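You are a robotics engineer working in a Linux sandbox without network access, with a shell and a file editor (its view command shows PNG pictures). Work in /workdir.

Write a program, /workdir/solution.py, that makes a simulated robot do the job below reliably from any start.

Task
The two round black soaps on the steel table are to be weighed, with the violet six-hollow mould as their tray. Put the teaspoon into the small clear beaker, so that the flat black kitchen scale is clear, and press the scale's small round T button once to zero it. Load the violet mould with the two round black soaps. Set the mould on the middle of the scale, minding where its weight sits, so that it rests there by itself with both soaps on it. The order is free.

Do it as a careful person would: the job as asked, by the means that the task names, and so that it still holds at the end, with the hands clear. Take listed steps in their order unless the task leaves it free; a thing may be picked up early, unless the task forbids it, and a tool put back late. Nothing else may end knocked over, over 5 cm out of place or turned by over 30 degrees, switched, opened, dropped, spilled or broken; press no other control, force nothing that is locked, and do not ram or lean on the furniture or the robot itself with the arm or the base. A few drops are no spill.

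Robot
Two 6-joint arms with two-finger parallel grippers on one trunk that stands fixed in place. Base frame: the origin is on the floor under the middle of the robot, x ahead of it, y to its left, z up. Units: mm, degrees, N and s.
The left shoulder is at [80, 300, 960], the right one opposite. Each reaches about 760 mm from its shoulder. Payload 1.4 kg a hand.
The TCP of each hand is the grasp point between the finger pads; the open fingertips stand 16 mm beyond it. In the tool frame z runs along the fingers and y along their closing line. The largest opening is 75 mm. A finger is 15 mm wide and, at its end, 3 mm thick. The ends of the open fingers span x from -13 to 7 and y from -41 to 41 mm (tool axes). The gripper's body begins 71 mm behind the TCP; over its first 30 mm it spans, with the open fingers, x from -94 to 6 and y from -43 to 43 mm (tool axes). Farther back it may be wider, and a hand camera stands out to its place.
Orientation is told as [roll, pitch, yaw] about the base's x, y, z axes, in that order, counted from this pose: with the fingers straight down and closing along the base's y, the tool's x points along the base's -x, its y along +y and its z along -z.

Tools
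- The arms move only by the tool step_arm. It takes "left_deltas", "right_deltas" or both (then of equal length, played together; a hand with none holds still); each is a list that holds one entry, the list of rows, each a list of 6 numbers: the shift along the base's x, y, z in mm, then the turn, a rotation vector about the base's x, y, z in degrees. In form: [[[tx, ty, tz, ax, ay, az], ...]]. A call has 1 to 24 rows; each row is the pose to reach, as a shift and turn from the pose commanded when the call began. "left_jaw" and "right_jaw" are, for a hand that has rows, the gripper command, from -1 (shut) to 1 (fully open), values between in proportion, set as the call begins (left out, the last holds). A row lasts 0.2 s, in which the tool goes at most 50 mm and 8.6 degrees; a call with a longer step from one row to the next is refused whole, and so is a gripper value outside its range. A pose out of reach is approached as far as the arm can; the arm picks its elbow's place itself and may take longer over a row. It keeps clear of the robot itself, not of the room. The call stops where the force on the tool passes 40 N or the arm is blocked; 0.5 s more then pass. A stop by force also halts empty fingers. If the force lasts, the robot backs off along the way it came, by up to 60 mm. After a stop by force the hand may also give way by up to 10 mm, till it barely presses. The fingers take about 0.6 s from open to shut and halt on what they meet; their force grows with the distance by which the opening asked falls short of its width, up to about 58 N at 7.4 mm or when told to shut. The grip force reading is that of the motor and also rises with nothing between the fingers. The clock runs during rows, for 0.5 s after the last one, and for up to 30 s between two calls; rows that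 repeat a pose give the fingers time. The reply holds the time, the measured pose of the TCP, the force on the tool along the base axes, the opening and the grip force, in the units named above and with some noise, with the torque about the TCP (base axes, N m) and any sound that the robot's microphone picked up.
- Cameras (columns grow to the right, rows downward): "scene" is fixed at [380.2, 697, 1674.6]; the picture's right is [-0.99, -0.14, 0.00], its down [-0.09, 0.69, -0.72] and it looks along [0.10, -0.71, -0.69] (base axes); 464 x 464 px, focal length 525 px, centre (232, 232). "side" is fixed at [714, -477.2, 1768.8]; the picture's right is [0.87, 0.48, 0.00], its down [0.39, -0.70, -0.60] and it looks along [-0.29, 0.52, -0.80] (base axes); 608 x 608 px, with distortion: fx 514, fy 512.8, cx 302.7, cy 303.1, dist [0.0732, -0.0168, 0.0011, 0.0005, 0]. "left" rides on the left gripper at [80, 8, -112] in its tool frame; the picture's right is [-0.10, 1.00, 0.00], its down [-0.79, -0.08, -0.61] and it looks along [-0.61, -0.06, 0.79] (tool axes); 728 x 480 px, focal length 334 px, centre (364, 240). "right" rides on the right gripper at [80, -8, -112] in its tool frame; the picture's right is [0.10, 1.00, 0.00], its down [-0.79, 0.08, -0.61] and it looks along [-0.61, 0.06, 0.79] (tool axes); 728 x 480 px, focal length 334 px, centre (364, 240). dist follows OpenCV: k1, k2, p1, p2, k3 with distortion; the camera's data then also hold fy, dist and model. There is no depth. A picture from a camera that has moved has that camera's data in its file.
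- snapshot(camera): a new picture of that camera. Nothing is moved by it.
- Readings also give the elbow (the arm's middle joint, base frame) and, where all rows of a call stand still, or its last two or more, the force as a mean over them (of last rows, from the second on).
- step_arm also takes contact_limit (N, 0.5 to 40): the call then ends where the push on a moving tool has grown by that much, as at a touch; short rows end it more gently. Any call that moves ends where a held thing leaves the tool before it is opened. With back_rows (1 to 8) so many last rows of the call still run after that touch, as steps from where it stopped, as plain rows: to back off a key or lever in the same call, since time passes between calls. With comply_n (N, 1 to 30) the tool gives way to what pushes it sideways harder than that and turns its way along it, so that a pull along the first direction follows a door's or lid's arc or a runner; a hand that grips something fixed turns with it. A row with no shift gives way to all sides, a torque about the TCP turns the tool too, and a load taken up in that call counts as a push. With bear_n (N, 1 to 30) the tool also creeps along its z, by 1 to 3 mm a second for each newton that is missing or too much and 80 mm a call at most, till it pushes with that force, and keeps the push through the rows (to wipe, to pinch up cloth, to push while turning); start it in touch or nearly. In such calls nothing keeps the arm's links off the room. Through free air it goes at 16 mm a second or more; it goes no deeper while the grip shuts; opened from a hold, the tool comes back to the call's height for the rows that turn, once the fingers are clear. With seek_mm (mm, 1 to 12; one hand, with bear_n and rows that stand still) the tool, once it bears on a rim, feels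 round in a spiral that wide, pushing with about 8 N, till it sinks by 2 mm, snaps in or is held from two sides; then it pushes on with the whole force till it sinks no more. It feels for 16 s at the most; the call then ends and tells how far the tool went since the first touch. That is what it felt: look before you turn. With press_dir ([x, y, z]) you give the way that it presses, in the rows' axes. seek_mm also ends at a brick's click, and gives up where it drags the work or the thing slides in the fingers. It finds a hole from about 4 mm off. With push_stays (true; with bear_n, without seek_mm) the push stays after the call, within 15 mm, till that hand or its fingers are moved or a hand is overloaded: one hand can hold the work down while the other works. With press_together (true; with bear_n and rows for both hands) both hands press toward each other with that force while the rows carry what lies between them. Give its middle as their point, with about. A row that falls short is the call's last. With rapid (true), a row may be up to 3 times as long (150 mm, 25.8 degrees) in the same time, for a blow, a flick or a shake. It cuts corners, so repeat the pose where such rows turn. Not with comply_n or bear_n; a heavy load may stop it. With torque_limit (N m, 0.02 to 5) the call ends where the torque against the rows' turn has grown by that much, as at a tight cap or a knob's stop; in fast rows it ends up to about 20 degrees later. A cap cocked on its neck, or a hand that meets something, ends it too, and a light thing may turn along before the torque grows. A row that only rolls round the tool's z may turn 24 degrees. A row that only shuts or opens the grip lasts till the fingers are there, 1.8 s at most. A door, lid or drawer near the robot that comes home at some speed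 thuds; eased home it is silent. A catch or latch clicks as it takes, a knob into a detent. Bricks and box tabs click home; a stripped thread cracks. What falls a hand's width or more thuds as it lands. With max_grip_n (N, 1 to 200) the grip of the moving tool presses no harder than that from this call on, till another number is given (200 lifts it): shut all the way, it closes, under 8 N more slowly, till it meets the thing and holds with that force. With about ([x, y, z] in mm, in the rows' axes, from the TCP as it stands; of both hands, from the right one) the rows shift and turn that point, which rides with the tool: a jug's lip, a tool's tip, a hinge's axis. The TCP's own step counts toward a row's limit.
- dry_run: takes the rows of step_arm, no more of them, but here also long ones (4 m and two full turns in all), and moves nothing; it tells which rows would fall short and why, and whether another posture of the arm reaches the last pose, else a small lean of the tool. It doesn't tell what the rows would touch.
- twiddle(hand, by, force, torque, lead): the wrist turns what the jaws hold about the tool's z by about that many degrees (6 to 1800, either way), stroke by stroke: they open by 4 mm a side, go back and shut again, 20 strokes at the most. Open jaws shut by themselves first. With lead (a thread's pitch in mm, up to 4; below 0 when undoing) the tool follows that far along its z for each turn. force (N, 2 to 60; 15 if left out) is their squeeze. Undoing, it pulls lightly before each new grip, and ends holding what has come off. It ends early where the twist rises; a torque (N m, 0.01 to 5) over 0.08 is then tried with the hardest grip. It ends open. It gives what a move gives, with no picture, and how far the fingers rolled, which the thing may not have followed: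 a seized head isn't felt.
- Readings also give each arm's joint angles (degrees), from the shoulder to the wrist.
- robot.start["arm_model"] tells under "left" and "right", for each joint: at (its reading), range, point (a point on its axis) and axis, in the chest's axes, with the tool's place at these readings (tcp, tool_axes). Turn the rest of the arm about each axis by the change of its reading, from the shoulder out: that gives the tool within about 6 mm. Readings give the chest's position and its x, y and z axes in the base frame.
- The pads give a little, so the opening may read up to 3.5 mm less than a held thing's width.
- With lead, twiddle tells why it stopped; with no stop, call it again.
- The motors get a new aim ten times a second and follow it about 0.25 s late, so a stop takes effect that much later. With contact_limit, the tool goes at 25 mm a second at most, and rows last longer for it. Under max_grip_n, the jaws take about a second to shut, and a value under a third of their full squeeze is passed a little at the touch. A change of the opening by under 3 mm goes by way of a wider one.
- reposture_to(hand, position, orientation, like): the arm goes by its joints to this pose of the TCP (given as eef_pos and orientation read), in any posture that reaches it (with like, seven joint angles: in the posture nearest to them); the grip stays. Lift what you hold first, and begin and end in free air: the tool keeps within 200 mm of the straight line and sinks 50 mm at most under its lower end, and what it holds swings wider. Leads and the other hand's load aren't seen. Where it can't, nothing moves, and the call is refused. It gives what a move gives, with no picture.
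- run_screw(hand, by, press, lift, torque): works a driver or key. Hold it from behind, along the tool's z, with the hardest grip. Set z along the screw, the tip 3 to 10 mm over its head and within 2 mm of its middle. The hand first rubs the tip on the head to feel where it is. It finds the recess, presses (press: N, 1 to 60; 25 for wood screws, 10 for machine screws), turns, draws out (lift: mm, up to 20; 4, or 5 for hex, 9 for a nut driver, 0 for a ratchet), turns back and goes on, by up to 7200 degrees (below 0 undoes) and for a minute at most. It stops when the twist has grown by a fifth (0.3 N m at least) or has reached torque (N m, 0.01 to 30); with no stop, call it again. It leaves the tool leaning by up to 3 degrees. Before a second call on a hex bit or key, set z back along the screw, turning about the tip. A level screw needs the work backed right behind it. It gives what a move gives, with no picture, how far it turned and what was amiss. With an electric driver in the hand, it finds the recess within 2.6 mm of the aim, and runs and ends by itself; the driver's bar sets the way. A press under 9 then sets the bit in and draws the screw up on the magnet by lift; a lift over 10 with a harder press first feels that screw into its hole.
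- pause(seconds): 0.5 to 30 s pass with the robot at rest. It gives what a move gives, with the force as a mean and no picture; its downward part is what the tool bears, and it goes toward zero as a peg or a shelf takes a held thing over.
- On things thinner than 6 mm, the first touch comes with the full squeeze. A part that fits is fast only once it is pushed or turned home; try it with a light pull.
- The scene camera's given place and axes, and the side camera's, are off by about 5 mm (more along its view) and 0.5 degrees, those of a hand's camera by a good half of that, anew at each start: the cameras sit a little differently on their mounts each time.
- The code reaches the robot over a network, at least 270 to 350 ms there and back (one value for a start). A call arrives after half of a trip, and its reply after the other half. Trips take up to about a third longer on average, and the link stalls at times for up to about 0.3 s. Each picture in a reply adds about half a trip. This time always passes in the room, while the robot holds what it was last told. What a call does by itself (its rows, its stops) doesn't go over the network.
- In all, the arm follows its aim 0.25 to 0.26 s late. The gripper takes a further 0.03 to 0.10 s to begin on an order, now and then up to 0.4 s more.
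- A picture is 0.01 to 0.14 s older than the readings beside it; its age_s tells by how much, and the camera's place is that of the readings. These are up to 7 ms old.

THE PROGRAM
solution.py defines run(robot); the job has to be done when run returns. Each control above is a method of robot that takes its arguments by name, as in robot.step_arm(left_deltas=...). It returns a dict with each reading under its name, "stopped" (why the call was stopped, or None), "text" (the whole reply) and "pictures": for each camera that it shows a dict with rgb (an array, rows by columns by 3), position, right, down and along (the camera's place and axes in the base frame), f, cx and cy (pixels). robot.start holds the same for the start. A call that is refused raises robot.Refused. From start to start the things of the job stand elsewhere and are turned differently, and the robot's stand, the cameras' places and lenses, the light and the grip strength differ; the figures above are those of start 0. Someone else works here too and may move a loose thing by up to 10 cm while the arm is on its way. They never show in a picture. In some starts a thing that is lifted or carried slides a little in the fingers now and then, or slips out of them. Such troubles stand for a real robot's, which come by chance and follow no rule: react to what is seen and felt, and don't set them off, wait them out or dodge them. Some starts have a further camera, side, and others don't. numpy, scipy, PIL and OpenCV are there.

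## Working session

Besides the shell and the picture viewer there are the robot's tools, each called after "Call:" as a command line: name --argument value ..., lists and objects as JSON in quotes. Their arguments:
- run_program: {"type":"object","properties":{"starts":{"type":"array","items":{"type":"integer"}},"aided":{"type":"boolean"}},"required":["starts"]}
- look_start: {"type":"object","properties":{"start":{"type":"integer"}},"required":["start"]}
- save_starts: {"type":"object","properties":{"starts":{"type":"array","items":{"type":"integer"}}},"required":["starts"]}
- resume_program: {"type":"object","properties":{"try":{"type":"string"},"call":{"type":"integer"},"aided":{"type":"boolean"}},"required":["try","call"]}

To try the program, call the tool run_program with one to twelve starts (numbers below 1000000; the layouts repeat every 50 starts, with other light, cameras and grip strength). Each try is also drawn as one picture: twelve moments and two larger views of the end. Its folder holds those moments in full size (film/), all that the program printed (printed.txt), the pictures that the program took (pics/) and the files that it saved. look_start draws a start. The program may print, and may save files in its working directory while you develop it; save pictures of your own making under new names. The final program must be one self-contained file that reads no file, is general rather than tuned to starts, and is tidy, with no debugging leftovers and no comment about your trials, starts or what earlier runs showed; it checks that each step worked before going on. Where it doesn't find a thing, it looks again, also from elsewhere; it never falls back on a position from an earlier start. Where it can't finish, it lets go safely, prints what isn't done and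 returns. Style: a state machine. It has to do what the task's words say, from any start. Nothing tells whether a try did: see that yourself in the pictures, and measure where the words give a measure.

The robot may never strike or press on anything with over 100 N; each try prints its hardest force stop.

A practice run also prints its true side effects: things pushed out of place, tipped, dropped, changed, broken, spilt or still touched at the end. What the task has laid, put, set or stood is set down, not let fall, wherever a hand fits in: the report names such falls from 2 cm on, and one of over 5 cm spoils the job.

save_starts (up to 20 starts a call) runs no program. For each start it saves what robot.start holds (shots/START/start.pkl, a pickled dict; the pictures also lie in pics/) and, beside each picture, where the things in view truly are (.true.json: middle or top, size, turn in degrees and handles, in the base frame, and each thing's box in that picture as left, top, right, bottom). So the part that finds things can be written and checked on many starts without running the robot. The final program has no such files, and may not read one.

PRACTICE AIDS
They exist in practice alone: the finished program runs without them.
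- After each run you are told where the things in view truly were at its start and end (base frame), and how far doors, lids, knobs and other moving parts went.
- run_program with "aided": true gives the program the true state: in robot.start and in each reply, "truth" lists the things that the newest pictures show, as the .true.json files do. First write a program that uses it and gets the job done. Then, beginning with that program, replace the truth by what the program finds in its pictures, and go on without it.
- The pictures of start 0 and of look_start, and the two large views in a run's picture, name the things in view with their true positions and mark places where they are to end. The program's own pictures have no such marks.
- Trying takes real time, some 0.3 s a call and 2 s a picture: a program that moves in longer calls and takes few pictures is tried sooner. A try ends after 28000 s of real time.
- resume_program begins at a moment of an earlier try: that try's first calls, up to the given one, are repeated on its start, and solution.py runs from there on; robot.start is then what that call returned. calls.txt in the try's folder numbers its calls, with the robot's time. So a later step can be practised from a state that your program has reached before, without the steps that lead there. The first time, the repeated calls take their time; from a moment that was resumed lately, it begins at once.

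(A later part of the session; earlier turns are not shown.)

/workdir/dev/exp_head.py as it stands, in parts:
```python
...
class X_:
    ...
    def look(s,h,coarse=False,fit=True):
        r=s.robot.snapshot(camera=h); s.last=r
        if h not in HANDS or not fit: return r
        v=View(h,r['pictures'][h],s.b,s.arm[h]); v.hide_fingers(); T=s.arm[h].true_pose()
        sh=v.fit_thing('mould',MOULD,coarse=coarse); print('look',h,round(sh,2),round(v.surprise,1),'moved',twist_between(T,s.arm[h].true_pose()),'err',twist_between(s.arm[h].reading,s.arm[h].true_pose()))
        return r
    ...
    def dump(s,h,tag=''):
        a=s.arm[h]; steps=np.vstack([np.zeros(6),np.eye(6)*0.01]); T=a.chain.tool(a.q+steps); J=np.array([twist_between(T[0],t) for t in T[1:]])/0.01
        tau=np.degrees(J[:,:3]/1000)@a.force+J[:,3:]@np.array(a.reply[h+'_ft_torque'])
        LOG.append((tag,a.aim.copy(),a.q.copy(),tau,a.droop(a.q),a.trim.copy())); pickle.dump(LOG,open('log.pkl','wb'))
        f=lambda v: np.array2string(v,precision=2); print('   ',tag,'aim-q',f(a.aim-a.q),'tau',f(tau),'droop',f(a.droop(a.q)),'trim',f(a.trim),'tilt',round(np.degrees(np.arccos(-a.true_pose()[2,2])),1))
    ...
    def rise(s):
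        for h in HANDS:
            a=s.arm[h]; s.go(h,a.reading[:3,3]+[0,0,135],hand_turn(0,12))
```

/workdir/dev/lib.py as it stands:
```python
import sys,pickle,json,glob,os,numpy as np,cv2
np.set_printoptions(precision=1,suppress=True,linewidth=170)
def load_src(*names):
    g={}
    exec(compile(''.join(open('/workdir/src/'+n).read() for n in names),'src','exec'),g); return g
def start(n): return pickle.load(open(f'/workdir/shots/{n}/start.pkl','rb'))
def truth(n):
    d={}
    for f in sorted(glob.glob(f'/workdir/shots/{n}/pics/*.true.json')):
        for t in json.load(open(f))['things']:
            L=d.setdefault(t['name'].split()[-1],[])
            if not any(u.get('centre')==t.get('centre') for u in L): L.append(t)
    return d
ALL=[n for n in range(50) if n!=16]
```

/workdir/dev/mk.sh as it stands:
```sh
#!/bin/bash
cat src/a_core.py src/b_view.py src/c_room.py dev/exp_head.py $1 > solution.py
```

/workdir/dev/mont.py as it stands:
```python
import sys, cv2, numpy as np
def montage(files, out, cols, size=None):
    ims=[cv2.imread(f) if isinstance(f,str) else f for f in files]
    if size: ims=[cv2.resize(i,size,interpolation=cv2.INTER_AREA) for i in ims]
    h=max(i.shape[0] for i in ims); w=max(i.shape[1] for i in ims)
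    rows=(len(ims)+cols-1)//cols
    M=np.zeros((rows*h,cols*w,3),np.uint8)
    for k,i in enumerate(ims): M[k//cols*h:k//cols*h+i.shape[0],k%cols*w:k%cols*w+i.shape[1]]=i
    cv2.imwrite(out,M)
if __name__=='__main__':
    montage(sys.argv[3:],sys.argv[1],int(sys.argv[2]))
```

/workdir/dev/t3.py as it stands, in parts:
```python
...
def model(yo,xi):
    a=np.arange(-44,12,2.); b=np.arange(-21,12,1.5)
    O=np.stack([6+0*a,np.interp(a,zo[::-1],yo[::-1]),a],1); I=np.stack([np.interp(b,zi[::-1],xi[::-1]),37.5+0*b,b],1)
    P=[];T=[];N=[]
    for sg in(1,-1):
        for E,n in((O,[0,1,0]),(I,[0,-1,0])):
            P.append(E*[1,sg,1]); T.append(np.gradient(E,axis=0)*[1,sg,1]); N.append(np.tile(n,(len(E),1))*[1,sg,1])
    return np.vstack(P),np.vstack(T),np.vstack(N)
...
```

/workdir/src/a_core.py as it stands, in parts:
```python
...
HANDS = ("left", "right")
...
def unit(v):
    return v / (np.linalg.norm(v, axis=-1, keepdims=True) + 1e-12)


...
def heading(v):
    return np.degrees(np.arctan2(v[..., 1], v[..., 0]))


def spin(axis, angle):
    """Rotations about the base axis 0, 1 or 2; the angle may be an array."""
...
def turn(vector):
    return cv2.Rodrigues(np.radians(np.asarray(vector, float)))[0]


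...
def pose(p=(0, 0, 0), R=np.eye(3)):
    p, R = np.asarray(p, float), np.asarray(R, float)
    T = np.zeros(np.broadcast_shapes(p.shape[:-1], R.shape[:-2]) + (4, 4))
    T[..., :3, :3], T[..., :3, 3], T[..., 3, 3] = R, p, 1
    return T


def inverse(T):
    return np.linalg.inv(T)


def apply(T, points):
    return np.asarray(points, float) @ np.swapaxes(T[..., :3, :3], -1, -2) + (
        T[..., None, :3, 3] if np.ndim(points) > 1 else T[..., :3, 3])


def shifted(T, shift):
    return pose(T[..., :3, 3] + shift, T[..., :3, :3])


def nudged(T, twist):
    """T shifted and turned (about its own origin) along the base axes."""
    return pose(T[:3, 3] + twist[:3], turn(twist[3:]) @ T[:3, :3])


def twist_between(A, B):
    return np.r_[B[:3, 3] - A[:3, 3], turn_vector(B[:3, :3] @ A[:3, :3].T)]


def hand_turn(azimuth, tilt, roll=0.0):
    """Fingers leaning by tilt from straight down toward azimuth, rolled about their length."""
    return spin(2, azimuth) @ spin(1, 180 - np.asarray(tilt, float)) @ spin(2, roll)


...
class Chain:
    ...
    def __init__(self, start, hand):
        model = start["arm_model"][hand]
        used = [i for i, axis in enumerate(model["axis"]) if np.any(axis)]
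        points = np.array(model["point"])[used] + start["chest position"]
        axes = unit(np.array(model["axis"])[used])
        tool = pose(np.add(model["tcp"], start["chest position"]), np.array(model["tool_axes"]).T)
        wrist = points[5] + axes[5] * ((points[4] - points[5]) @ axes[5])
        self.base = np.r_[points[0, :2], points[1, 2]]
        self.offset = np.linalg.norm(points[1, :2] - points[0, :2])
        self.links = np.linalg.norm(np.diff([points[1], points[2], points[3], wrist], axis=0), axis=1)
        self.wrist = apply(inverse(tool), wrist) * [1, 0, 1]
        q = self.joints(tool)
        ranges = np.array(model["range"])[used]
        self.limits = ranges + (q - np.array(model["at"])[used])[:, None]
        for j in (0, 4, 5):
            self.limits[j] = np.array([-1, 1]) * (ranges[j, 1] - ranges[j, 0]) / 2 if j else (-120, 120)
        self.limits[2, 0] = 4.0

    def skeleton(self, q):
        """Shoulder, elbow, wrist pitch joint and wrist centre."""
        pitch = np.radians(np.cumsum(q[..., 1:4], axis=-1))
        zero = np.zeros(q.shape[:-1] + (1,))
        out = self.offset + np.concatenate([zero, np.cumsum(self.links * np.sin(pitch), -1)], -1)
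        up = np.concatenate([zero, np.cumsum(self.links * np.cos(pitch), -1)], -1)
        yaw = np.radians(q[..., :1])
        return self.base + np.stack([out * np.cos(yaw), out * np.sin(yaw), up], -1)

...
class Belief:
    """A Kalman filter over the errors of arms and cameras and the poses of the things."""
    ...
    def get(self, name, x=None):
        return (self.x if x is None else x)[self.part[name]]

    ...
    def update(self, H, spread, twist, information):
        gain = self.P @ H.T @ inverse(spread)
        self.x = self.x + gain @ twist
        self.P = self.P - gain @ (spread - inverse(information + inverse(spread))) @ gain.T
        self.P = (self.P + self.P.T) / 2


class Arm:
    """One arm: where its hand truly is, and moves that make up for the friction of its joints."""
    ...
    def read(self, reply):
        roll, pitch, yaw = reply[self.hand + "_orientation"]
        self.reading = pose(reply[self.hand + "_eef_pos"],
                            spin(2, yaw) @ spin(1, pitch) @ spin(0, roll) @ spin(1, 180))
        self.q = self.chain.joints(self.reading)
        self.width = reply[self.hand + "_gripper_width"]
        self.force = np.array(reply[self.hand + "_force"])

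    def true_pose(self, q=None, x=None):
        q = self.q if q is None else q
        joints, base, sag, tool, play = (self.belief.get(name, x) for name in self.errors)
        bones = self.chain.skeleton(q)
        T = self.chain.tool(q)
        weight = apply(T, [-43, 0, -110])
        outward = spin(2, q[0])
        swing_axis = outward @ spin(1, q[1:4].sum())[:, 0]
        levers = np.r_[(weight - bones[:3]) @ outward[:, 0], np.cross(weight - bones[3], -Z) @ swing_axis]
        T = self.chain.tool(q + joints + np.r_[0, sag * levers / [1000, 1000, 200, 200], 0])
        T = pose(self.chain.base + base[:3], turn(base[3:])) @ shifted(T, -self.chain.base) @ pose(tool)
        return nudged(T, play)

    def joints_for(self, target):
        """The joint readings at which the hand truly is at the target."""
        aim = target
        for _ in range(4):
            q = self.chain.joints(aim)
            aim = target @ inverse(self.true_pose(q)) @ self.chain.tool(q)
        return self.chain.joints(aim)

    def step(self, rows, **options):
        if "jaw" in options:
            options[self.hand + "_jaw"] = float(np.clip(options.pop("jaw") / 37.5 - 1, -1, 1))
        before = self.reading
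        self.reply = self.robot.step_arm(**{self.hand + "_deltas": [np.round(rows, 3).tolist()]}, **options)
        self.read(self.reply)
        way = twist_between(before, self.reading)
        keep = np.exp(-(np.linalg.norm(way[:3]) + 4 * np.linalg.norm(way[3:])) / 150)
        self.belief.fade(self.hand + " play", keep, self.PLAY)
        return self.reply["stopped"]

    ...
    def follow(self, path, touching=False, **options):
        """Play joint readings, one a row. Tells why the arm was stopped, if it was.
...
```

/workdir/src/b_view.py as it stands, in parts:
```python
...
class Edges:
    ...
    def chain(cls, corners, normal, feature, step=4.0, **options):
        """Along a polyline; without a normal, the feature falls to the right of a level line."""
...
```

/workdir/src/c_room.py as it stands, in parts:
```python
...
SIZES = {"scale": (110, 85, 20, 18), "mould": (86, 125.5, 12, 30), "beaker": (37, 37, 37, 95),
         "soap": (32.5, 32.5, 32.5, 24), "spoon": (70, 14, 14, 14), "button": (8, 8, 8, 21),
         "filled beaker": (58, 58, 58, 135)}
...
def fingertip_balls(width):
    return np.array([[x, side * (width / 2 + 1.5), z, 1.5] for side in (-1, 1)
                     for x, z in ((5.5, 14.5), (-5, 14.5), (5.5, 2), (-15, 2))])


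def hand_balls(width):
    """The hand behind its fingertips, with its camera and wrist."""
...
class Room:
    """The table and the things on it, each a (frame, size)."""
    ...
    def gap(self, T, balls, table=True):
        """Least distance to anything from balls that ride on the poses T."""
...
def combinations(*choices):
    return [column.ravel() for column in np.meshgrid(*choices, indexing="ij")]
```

```bash
cd /workdir; cat runs/011_start12/printed.txt | cut -c1-220 | head -90; ls runs/011_start12/pics/*.png | xargs -n1 basename | tr '\n' ' '
```

```text
fingers 0.9901960784313726 [-4.1  2.8  3.8 -0.2 -0.   0. ]
fingers 0.9705882352941176 [-1.4  2.6 -4.2 -0.1  0.1 -0. ]
2.0 left [ 306.4  302.6 1021.6] [-0.9  0.2  1.1] F [ 1.4  0.3 -0.7] w 75.1 0.1 m14  
4.0 right [ 305.8 -299.1 1019.1] [-0.8  0.8 -0.7] F [-0.6 -0.9 -2.7] w 74.9 0.1 m14  
6.6 left [ 417.6  180.3 1050.8] [-2.4  0.3  0.8] F [-4.5  1.2 -4.2] w 75.1 0.0 m9  
look left 0.9 1.2 moved [-3.1  4.5 -0.6 -0.2  1.7  0.9] err [-4.4  5.  -3.3  0.1  2.4  0.9]
test -8 0 15 30 0 margin 31.034517638247657
look left 0.88 1.6 moved [ 3.6  1.  -1.  -0.  -0.1 -0.2] err [-1.4  7.7 -9.8  0.3  2.7  0.4]
[ 0.6 -0.4  0.7]
19.3 left [513.1 145.  940.7] [ 0.7 -1.7  3.6] F [0.3 0.3 1.6] w 22.4 0.1 m31  
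20.8 left [514.2 146.5 939. ] [ 1.8 -0.2  4.9] F [-1.9  0.   3.2] w 22.4 0.2 m30  
  truth [('teaspoon', [517.0, 135.0, 925.0], -96.0, 0), ('scale', [570.0, 100.0, 909.0], -90.0, 0)]
23.9 left [514.4 146.1 937.1] [ 2.1 -0.6 -2. ] F [0.  0.5 2. ] w 2.1 28.9  
  truth [('teaspoon', [518.0, 135.0, 928.0], -109.0, 56)]
25.9 left [511.1 145.9 963.8] [-1.3 -0.8 -2. ] F [ 5.  -0.3 -2.3] w 2.0 28.9 m30  
  truth [('teaspoon', [514.0, 137.0, 953.0], -109.0, 57)]
   in hand [-5.3 -2.  13.1] planned [-7.5 -0.4 14.8]
28.2 left [511.9 146.7 939.4] [-0.5  0.1  1.5] F [-1.3  0.6  1.6] w 2.0 29.2 m31  
31.7 left [511.2 146.9 997.4] [-1.2  0.3  1.5] F [-0.5  0.7 -3.6] w 22.1 0.0 m28  
look left 0.96 0.9 moved [ 0.2 -0.3 -0.5 -0.1  0.1 -0.2] err [ -1.1   7.3 -10.2   0.2   2.8   0.2]
  truth [('teaspoon', [514.0, 136.0, 925.0], -115.0, 6)]
test -25 0 15 20 0 margin 18.341350440415965
look left 0.79 5.7 moved [ 0.2 -1.1  1.3  0.1  0.3 -0.3] err [-0.8  5.6 -6.9 -0.1  3.   0.2]
[0.8 0.5 0. ]
44.0 left [521.2 163.4 938.2] [-1.   0.2  1.9] F [ 0.7 -1.   2.2] w 22.0 0.0 m19  
45.4 left [521.7 163.8 938. ] [-0.6  0.6  4.7] F [ 2.7 -0.7  4.4] w 22.1 0.0 m19  
  truth [('teaspoon', [514.0, 136.0, 925.0], -115.0, 6), ('scale', [570.0, 100.0, 909.0], -90.0, 0)]
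48.3 left [522.3 163.9 936.4] [ 0.   0.7 -1.9] F [ 3.1 -0.8  3.1] w 5.9 42.6  
  truth [('teaspoon', [515.0, 136.0, 925.0], -117.0, 5)]
50.4 left [520.3 164.  966.5] [-2.   0.9  0.5] F [-8.1  1.7 -3. ] w 5.9 43.1 m19  
  truth [('teaspoon', [512.0, 138.0, 955.0], -117.0, 4)]
   in hand [-23.1  -0.6  18.6] planned [-24.1  -0.1  18.6]
52.7 left [520.9 163.1 939.8] [-1.4 -0.   1.7] F [-1.1  0.  -0.1] w 5.9 42.9 m19  
56.3 left [ 521.9  162.2 1000.3] [-0.4 -1.   4.2] F [-4.6  2.2 -2.1] w 22.1 0.0 m19  
look left 0.89 0.8 moved [ 0.2  0.5  0.  -0.   0.1  0.1] err [-0.3  6.3 -7.  -0.1  3.   0.3]
  truth [('teaspoon', [513.0, 137.0, 925.0], -118.0, 6)]
test -8 0 20 15 30 margin 23.543699018821606
look left 0.66 0.1 moved [-0.  0.  0. -0.  0.  0.] err [-0.3  7.2 -7.   0.1  3.1  0.2]
[-0.6 -1.3 -1.9]
70.2 left [514.4 146.3 938.9] [ 0.7 -1.8  1.4] F [ 4.1 -0.1  4.1] w 36.3 0.0 m24  
71.4 left [515.  148.3 939.6] [1.3 0.2 5.1] F [ 4.4 -1.8  3.1] w 36.3 0.1 m25  
  truth [('teaspoon', [513.0, 137.0, 925.0], -118.0, 6), ('scale', [570.0, 100.0, 909.0], -90.0, 0)]
74.9 left [514.8 148.  939.2] [ 1.1 -0.1 -0.3] F [-1.2 -0.5  0.3] w 2.0 28.7  
  truth [('teaspoon', [515.0, 136.0, 928.0], -99.0, 73)]
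77.5 left [512.9 148.1 965.4] [-0.8  0.1 -0.7] F [-5.   1.4 -2.3] w 2.0 27.2 m22  
  truth [('teaspoon', [514.0, 136.0, 950.0], -93.0, 75)]
   in hand [-6.3 -3.2 18.3] planned [-7.5 -0.  14.9]
79.8 left [520.7 146.1 948.4] [ 7.  -2.  10.4] F [ 4.6 -1.9  2.2] w 2.1 27.2 m23  
83.7 left [514.  148.5 995.8] [ 0.3  0.4 -0.2] F [-6.   1.8 -3.6] w 22.0 0.0 m19  
look left 0.79 0.9 moved [-0.4 -0.1  0.2 -0.   0.  -0.1] err [-0.5  7.  -6.9  0.1  3.1  0.2]
  truth [('teaspoon', [513.0, 135.0, 925.0], -98.0, 18)]
test -40 0 30 10 0 margin 20.06860077015772
look left 0.69 4.6 moved [-1.  -1.   0.5  0.1  0.1 -0. ] err [-1.6  4.3 -4.2 -0.4  2.9  0.3]
[0.2 0.3 0.1]
93.0 left [517.2 180.3 936.4] [-0.4 -0.5  1.6] F [3.  0.1 3.2] w 22.0 0.7 m21  
94.3 left [516.3 178.8 936. ] [-1.3 -2.   4.3] F [1.2 1.5 3.6] w 22.0 0.2 m22  
  truth [('teaspoon', [513.0, 135.0, 925.0], -98.0, 18), ('scale', [570.0, 100.0, 909.0], -90.0, 0)]
97.2 left [517.7 178.7 935.4] [ 0.1 -2.1 -1.4] F [ 4.1 -0.1  5.3] w 7.3 40.8  
  truth [('teaspoon', [514.0, 135.0, 925.0], -98.0, 15)]
99.4 left [516.2 180.2 967.4] [-1.4 -0.6  1.8] F [-5.   0.5 -2.3] w 7.3 40.6 m19  
  truth [('teaspoon', [513.0, 137.0, 956.0], -98.0, 15)]
   in hand [-31.4   0.8  31.9] planned [-34.5  -0.1  32.3]
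drop 45 10 270 16.38256546384548 13.74850059042842 [ 537.5  379.1 1026.6] [  29.1   31.5   67.4   62.4   56.8 -100.4]
103.9 left [ 457.4  211.  1127.6] [ 1.2  0.8 -2.4] F [-3.8  2.6 -5.1] w 7.3 40.7 m15  
[-0.6 -0.4  0.5]
  truth [('teaspoon', [538.0, 359.0, 1087.0], 36.0, 89)]
117.8 left [ 537.7  378.9 1029.3] [ 0.2 -0.1  2.8] F [0.4 0.7 1.9] w 7.3 40.9 m17  
  truth [('teaspoon', [553.0, 371.0, 988.0], 37.0, 89), ('beaker', [553.0, 381.0, 947.0], 151.0, 0)]
120.8 left [ 537.5  378.6 1027. ]  F [ 0.3 -0.6  0.4] w 30.3 0.0  
  truth [('teaspoon', [551.0, 361.0, 971.0], 58.0, 82), ('beaker', [553.0, 381.0, 947.0], 151.0, 0)]
124.0 left [ 509.5  410.7 1082.7] [ 0.  -0.7  0.2] F [-3.2 -4.7 -1. ] w 30.3 0.1 m19  
  truth [('teaspoon', [551.0, 361.0, 971.0], 58.0, 82), ('beaker', [553.0, 381.0, 947.0], 151.0, 0)]
look left 1.0 1.3 moved [-0.7 -0.8 -0.1 -0.1 -0.   0. ] err [-1.7  5.4 -4.2 -0.   3.   0.3]
  truth [('teaspoon', [551.0, 361.0, 971.0], 58.0, 82), ('beaker', [553.0, 381.0, 947.0], 151.0, 0)]
look left 1.0 5.6 moved [-0.7  0.7 -0.7  0.3 -0.   0.1] err [-0.1  9.7 -6.1  1.   2.9  0.4]
[-0.6 -0.1  0.7]
148.2 left [480.5  47.1 938.3] [ 1.3 -0.7  2.3] F [ 5.1 -3.6  1.2] w 0.2 30.4 m16  
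[-0.0]
150.1 left [480.8  46.8 938. ] [ 1.6 -1.   4.9] F [ 5.6 -3.7  1.8] w 0.2 30.8 m17  ['heard: click']
[-0.0]
152.0 left [481.1  47.1 936.3] [ 1.8 -0.6  6.2] F [ 3.5 -2.1  2.7] w 0.2 30.5 m17  ['heard: click']
[1.1]
153.9 left [480.7  46.8 934.5] [ 1.4 -0.9  7.5] F [-3.7  1.6  1.8] w 0.2 30.7 m17  
[2.0]
156.0 left [480.7  46.8 934.4] [ 1.4 -1.  10.4] F [-0.6  0.5  2.6] w 0.2 30.9 m18  
[2.0]
158.2 left [480.8  46.9 934.3] [ 1.5 -0.8 14.2] F [ 4.1 -2.9  8.4] w 0.2 30.9 m18  
[2.0]
t: 158.2
left_eef_pos: [481.0, 36.6, 941.0]
000_left.png 000_right.png 000_scene.png 000_side.png 005_left.png 009_left.png 016_left.png 018_left.png 021_left.png 026_left.png 029_left.png 038_left.png 040_left.png 043_left.png 048_left.png 052_left.png 060_left.png 063_left.png 065_left.png 070_left.png 074_left.png 080_left.png 082_left.png 085_left.png 092_left.png 093_side.png 096_left.png 097_side.png 099_left.png 100_side.png 102_left.png 107_left.png 108_scene.png 110_left.png 117_left.png 119_left.png 122_left.png 124_left.png 126_left.png 128_left.png 131_left.png 135_left.png 
```

```bash
cd /workdir; python dev/mont.py dev/m.png 2 runs/011_start12/pics/{110,122,124,135,085,092}_left.png
```

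```text
(no output)
```

View /workdir/dev/m.png

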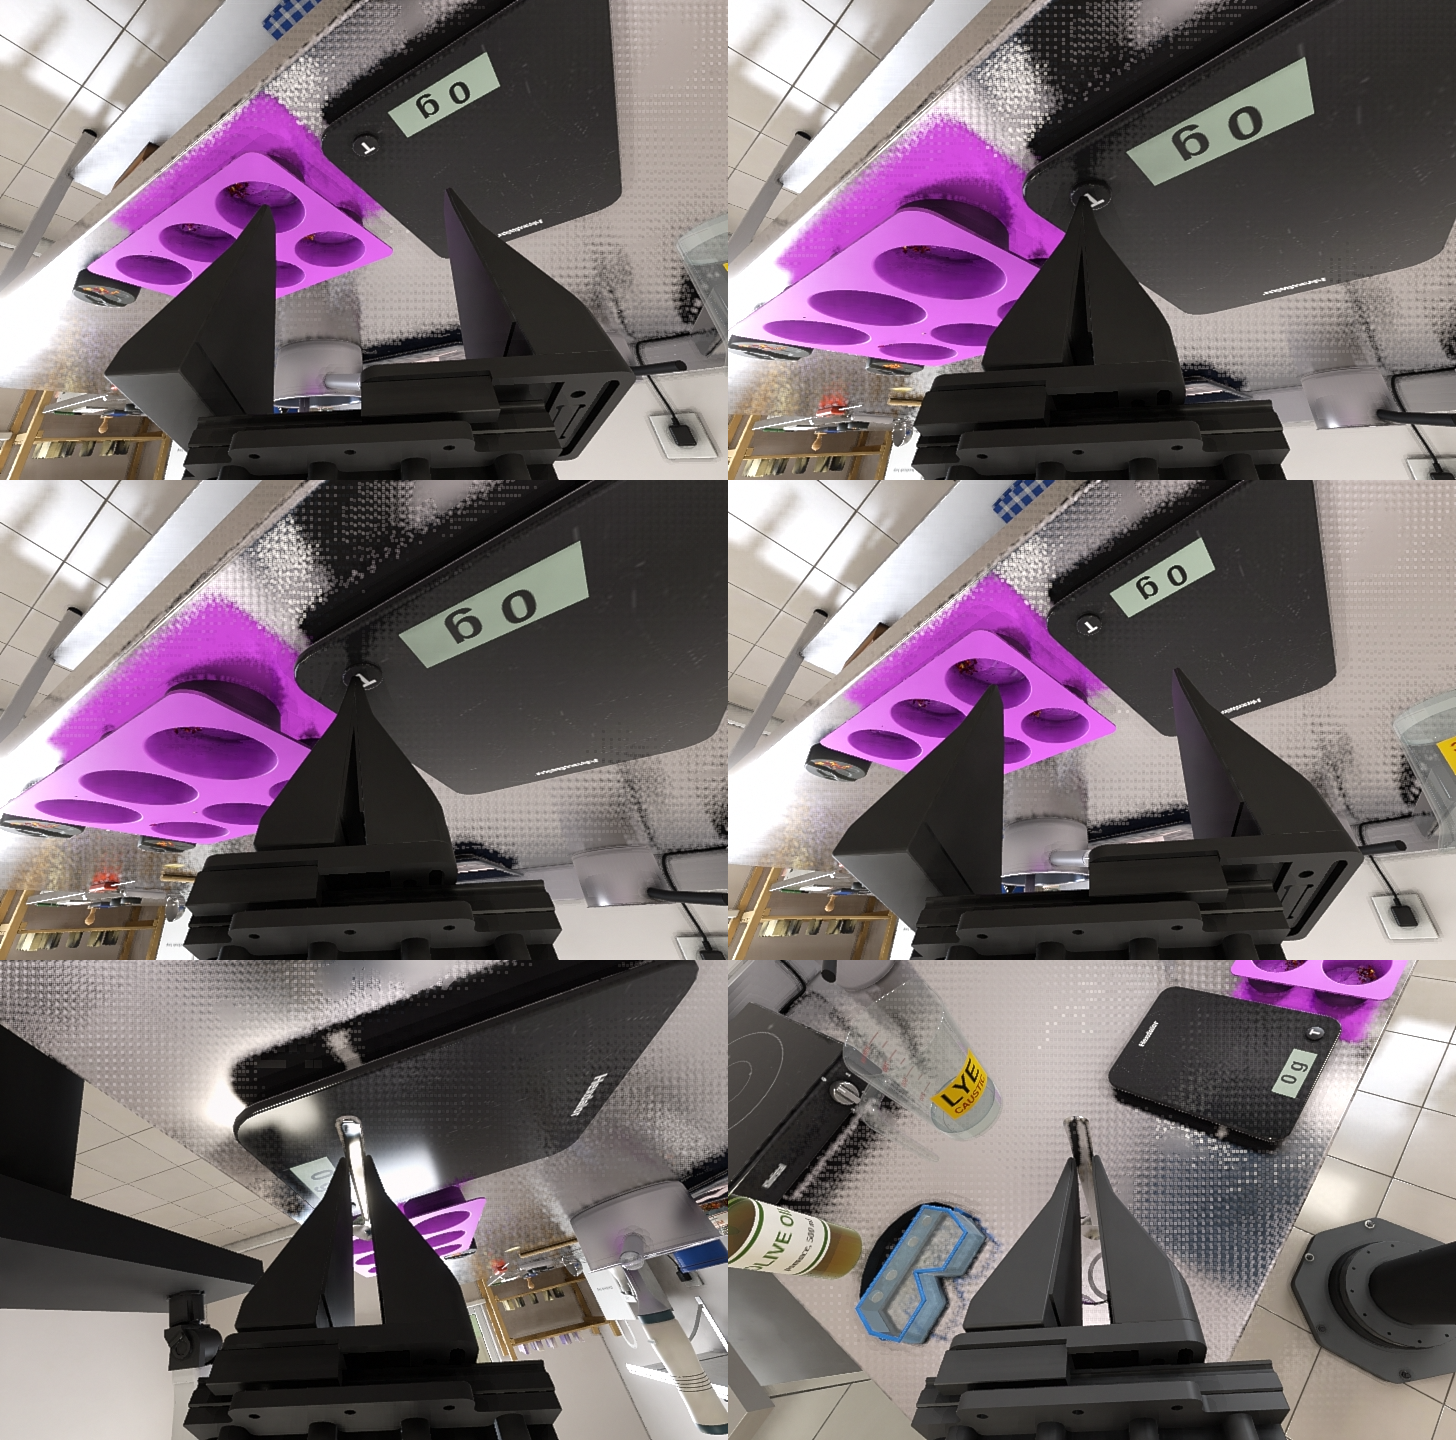

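```bash
cd /workdir/dev; cat > f4.py <<'E'
from lib import *
ims=[]
for n in (0,9,26,33):
    st,log,pics=pickle.load(open(f'/workdir/runs/006_start{n}/log.pkl','rb'))
    for key,k in (('soap',4),('beaker',4)):
        c=[]
        for cam,rep,rd in pics:
            for t in rep['truth']:
                if key in t['name'] and 'mould' not in t['name'] and 'box' in t:
                    b=t['box']; b=b if isinstance(b,list) else b[cam]
                    if b[0]>0 and b[1]>0 and b[2]<727 and b[3]<330: c.append(((b[2]-b[0]),rep['pictures'][cam]['rgb'],b))
        c.sort(key=lambda v:-v[0]); c=[c[int(i)] for i in np.linspace(0,len(c)-1,k)] if c else []
        for w,rgb,b in c:
            cx,cy=(b[0]+b[2])/2,(b[1]+b[3])/2; r=max(b[2]-b[0],b[3]-b[1])*.85
            M=np.array([[95/r,0,95-cx*95/r],[0,95/r,95-cy*95/r]]); ims.append(cv2.warpAffine(rgb[...,::-1].copy(),M,(190,190),flags=cv2.INTER_CUBIC))
from mont import montage
montage(ims,'m.png',8)
E
python f4.py
```

```text
Traceback (most recent call last):
  File "/workdir/dev/f4.py", line 17, in <module>
    montage(ims,'m.png',8)
    ~~~~~~~^^^^^^^^^^^^^^^
  File "/workdir/dev/mont.py", line 5, in montage
    h=max(i.shape[0] for i in ims); w=max(i.shape[1] for i in ims)
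ValueError: max() iterable argument is empty
```

View /workdir/dev/m.png

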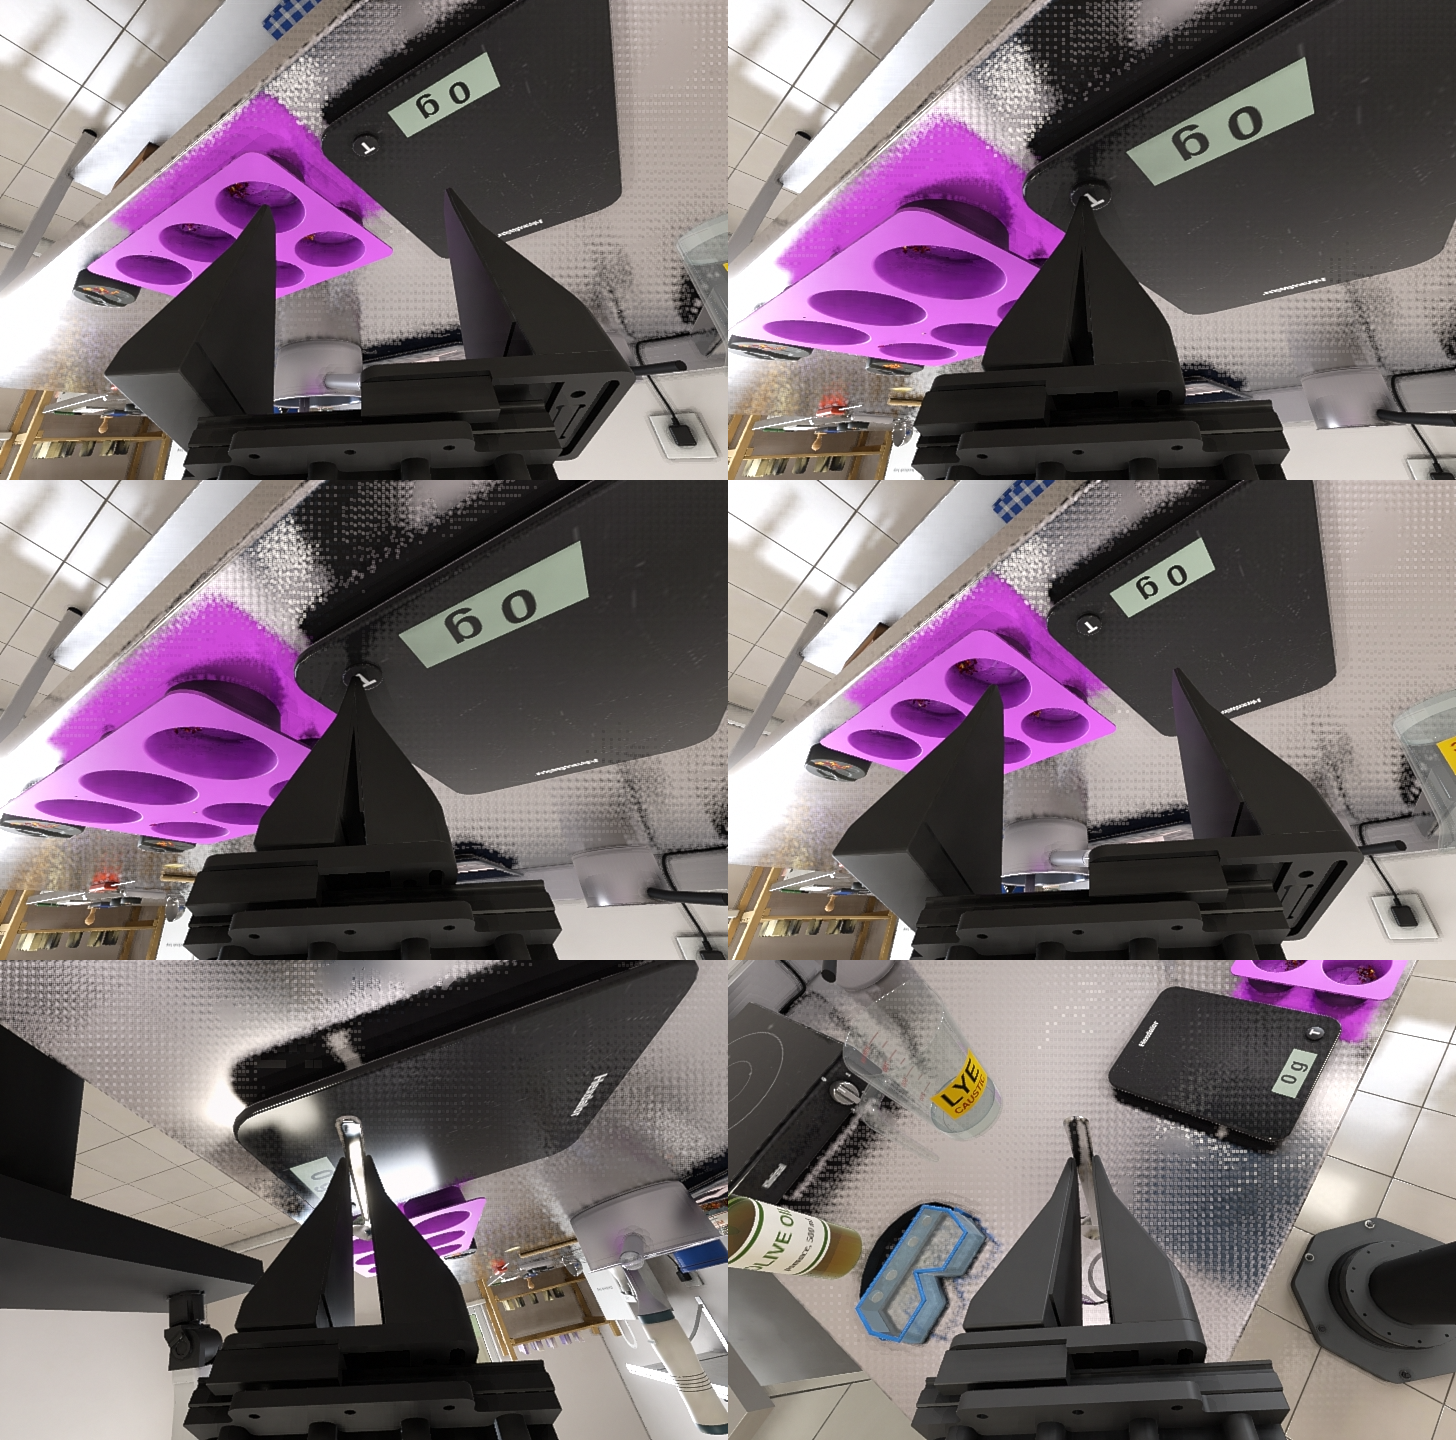

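```bash
cd /workdir; python - <<'E'
s=open('src/a_core.py').read()
old=s[s.index("    def true_pose(self"):s.index("    def step(self")]
new='''    def true_pose(self, q=None, x=None):
        q = self.q if q is None else q
        joints, base, sag, tool, play = (self.belief.get(name, x) for name in self.errors)
        arms = apply(self.chain.tool(q), [-43, 0, -110])[..., None, :] - self.chain.skeleton(q)
        plane = spin(2, q[..., 0])
        swing_axis = (plane @ spin(1, q[..., 1:4].sum(-1)))[..., 0]
        bend = np.zeros(q.shape)
        bend[..., 1:4] = (arms[..., :3, :] * plane[..., None, :, 0]).sum(-1) / [1000, 1000, 200] * sag[:3]
        bend[..., 4] = (np.cross(arms[..., 3, :], -Z) * swing_axis).sum(-1) / 200 * sag[3]
        T = shifted(self.chain.tool(q + joints + bend), -self.chain.base)
        return nudged(pose(self.chain.base + base[:3], turn(base[3:])) @ T @ pose(tool), play)

    def joints_for(self, target, rounds=3):
        """The joint readings at which the hand truly is at the target."""
        q = self.chain.joints(target)
        for _ in range(rounds):
            q = self.chain.joints(target @ inverse(self.true_pose(q)) @ self.chain.tool(q))
        return q

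    def margin(self, targets):
        return self.chain.margin(self.joints_for(targets, 1))

'''
s=s.replace(old,new)
s=s.replace("    return pose(T[:3, 3] + twist[:3], turn(twist[3:]) @ T[:3, :3])","    return pose(T[..., :3, 3] + twist[:3], turn(twist[3:]) @ T[..., :3, :3])")
old=s[s.index("        ranges = np.array(model"):s.index("    def skeleton")]
new='''        self.limits = np.array(model["range"])[used] + (q - np.array(model["at"])[used])[:, None]
        spans = np.diff(self.limits[4:]) / 2
        self.limits[0], self.limits[2, 0], self.limits[4:] = (-120, 120), 4, np.hstack([-spans, spans])

'''
s=s.replace(old,new)
open('src/a_core.py','w').write(s)
E
cat >> src/c_room.py <<'E'


def whole_hand(width):
    return np.vstack([fingertip_balls(width), hand_balls(width)])


def joint_line(arm, first, last, speed):
    """Joint readings after first up to last, at about so many mm a row."""
    poses = arm.chain.tool(np.linspace(first, last, 9))
    ways = np.array([twist_between(a, b) for a, b in zip(poses, poses[1:])])
    longest = max(np.linalg.norm(ways[:, :3], axis=1).max(), 5.5 * np.linalg.norm(ways[:, 3:], axis=1).max())
    return np.linspace(first, last, int(8 * longest / speed) + 2)[1:]


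def route(arm, goal, room, balls, speed):
    """The shortest way to a true pose that keeps well clear, and the gap that it keeps."""
    low, high = arm.chain.limits.T + np.array([[3], [-3]])
    end = np.clip(arm.joints_for(goal), low - 2, high + 2)

    def raised(q, by):
        T = arm.chain.tool(q)
        inward = unit((arm.chain.base - T[:3, 3]) * [1, 1, 0])
        return np.clip(arm.chain.joints(shifted(T, by * Z + max(by - 50, 0) * 0.7 * inward)), low, high)

    best = (-np.inf,)
    for first, second in zip(*combinations([0, 50, 110, 180], [0, 50, 110, 180])):
        stops = [arm.q] + [raised(q, by) for q, by in ((arm.q, first), (end, second)) if by] + [end]
        path = np.vstack([joint_line(arm, a, b, speed) for a, b in zip(stops, stops[1:])])
        gaps = room.gap(arm.true_pose(np.vstack([arm.q, path])), balls)
        steps = np.arange(len(gaps))
        wanted = np.minimum(28, np.minimum(gaps[0] + 8 * steps, gaps[-1] + 8 * steps[::-1]))
        merit = (gaps - wanted).min() - 0.15 * len(path)
        if merit > best[0]:
            best = merit, path, gaps[1:].min()
    return best[1:]


def viewpoint(arm, point, room, balls, swing=0.0, distance=260.0):
    """A hand pose whose camera has the point in the clear part of its picture, from about swing to the side."""
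    turned, tilt, away = combinations(np.arange(-60, 61, 15), np.arange(0, 46, 5), distance + np.arange(-40, 161, 40))
    R = hand_turn(heading(point - arm.chain.base) + turned, tilt)
    in_hand = np.array([80, 0, -112]) + away[:, None] * unit(np.array([-0.35, 0, 1]))
    T = pose(point - (R @ in_hand[..., None])[..., 0], R)
    cost = np.abs(turned - swing) * 0.6 + np.abs(tilt - 12) + np.abs(away - distance) * 0.15
    cost += 50 * np.maximum(5 - arm.margin(T), 0) + 10 * np.maximum(35 - room.gap(T, balls), 0)
    return T[cost.argmin()]
E
cat > dev/e5.py <<'E'
def run(robot):
    s=X_(robot); s.rise(); D=[]
    P=lambda n,k=0: np.r_[s.truth[n][k]['centre'][:2],900.]
    room=Room(900,[(pose(P(n,k)),SIZES[n]) for n,k in (('scale',0),('mould',0),('beaker',0),('soap',0),('soap',1))])
    def snap(cam,tag):
        r=s.look(cam,coarse=(tag=='first')); D.append((cam,tag,r,{h:s.arm[h].reply for h in HANDS}))
    def trav(h,T,jaw=75):
        a=s.arm[h]; path,g=route(a,T,room,whole_hand(75),40); a.follow(path,jaw=jaw); s.rep(h,T[:3,3],f'gap {g:.0f} rows {len(path)}')
    for c in ('scene','side'):
        if c in robot.start['pictures']: snap(c,'fixed')
    h='left'; a=s.arm[h]; H=whole_hand(75)
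    trav(h,viewpoint(a,P('scale')+[-20,-60,20],room,H,0,300)); snap(h,'first')
    trav(h,viewpoint(a,P('scale')+[0,0,20],room,H,-30,240)); snap(h,'scale')
    trav(h,viewpoint(a,P('scale')+[0,220,40],room,H,-15,320)); snap(h,'beaker region')
    trav(h,viewpoint(a,P('beaker')+[0,0,50],room,H,-40,220)); snap(h,'beaker')
    sp=P('teaspoon')+[0,0,85]; tl=[t for t in range(10,70,5) if a.margin(pose(sp,hand_turn(heading(sp-a.chain.base),t)))>3][0]
    T=pose(sp,hand_turn(heading(sp-a.chain.base),tl))
    if room.gap(T,H)>10: trav(h,T,22); snap(h,'spoon hover')
    trav(h,pose([300,330,1050],hand_turn(5,15)))
    h='right'; a=s.arm[h]
    trav(h,viewpoint(a,P('mould')+[0,-60,30],room,H,0,300)); snap(h,'first')
    trav(h,viewpoint(a,(P('soap')+P('soap',1))/2+[0,0,20],room,H,15,240)); snap(h,'soaps')
    for k in (0,1):
        sp=P('soap',k)+[-10,0,75]; tl=[t for t in range(20,70,5) if a.margin(pose(sp,hand_turn(heading(sp-a.chain.base),t)))>3][0]
        trav(h,pose(sp,hand_turn(heading(sp-a.chain.base),tl))); snap(h,'soap hover')
    pickle.dump((robot.start,D),open('data.pkl','wb'))
E
dev/mk.sh dev/e5.py; cd dev; python - <<'E'
from lib import *
globals().update(load_src('a_core.py','c_room.py'))
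class R: start=start(0)
b=Belief(); a=Arm(R,b,'left'); print(a.chain.limits, a.true_pose(), a.true_pose(np.array([a.q,a.q]))[1])
room=Room(900,[(pose([570,150,900]),SIZES['scale'])]); import time; t=time.time()
T=viewpoint(a,np.array([570,150,920.]),room,whole_hand(75)); print(T,time.time()-t); p,g=route(a,T,room,whole_hand(75),40); print(len(p),g,time.time()-t)
E
```

```text
[[-120.   120. ]
 [ -88.   118. ]
 [   4.   161.2]
 [ -74.2  101.8]
 [ -88.    88. ]
 [-118.   118. ]] [[ -1.    0.   -0.  305.6]
 [  0.    1.    0.  299.8]
 [  0.    0.   -1.  883.9]
 [  0.    0.    0.    1. ]] [[ -1.    0.   -0.  305.6]
 [  0.    1.    0.  299.8]
 [  0.    0.   -1.  883.9]
 [  0.    0.    0.    1. ]]
[[  -0.9    0.3    0.4  510.8]
 [   0.3    1.    -0.1  167.4]
 [  -0.4    0.    -0.9 1038.4]
 [   0.     0.     0.     1. ]] 0.004504203796386719
9 -15.368939564855168 0.024578332901000977
```

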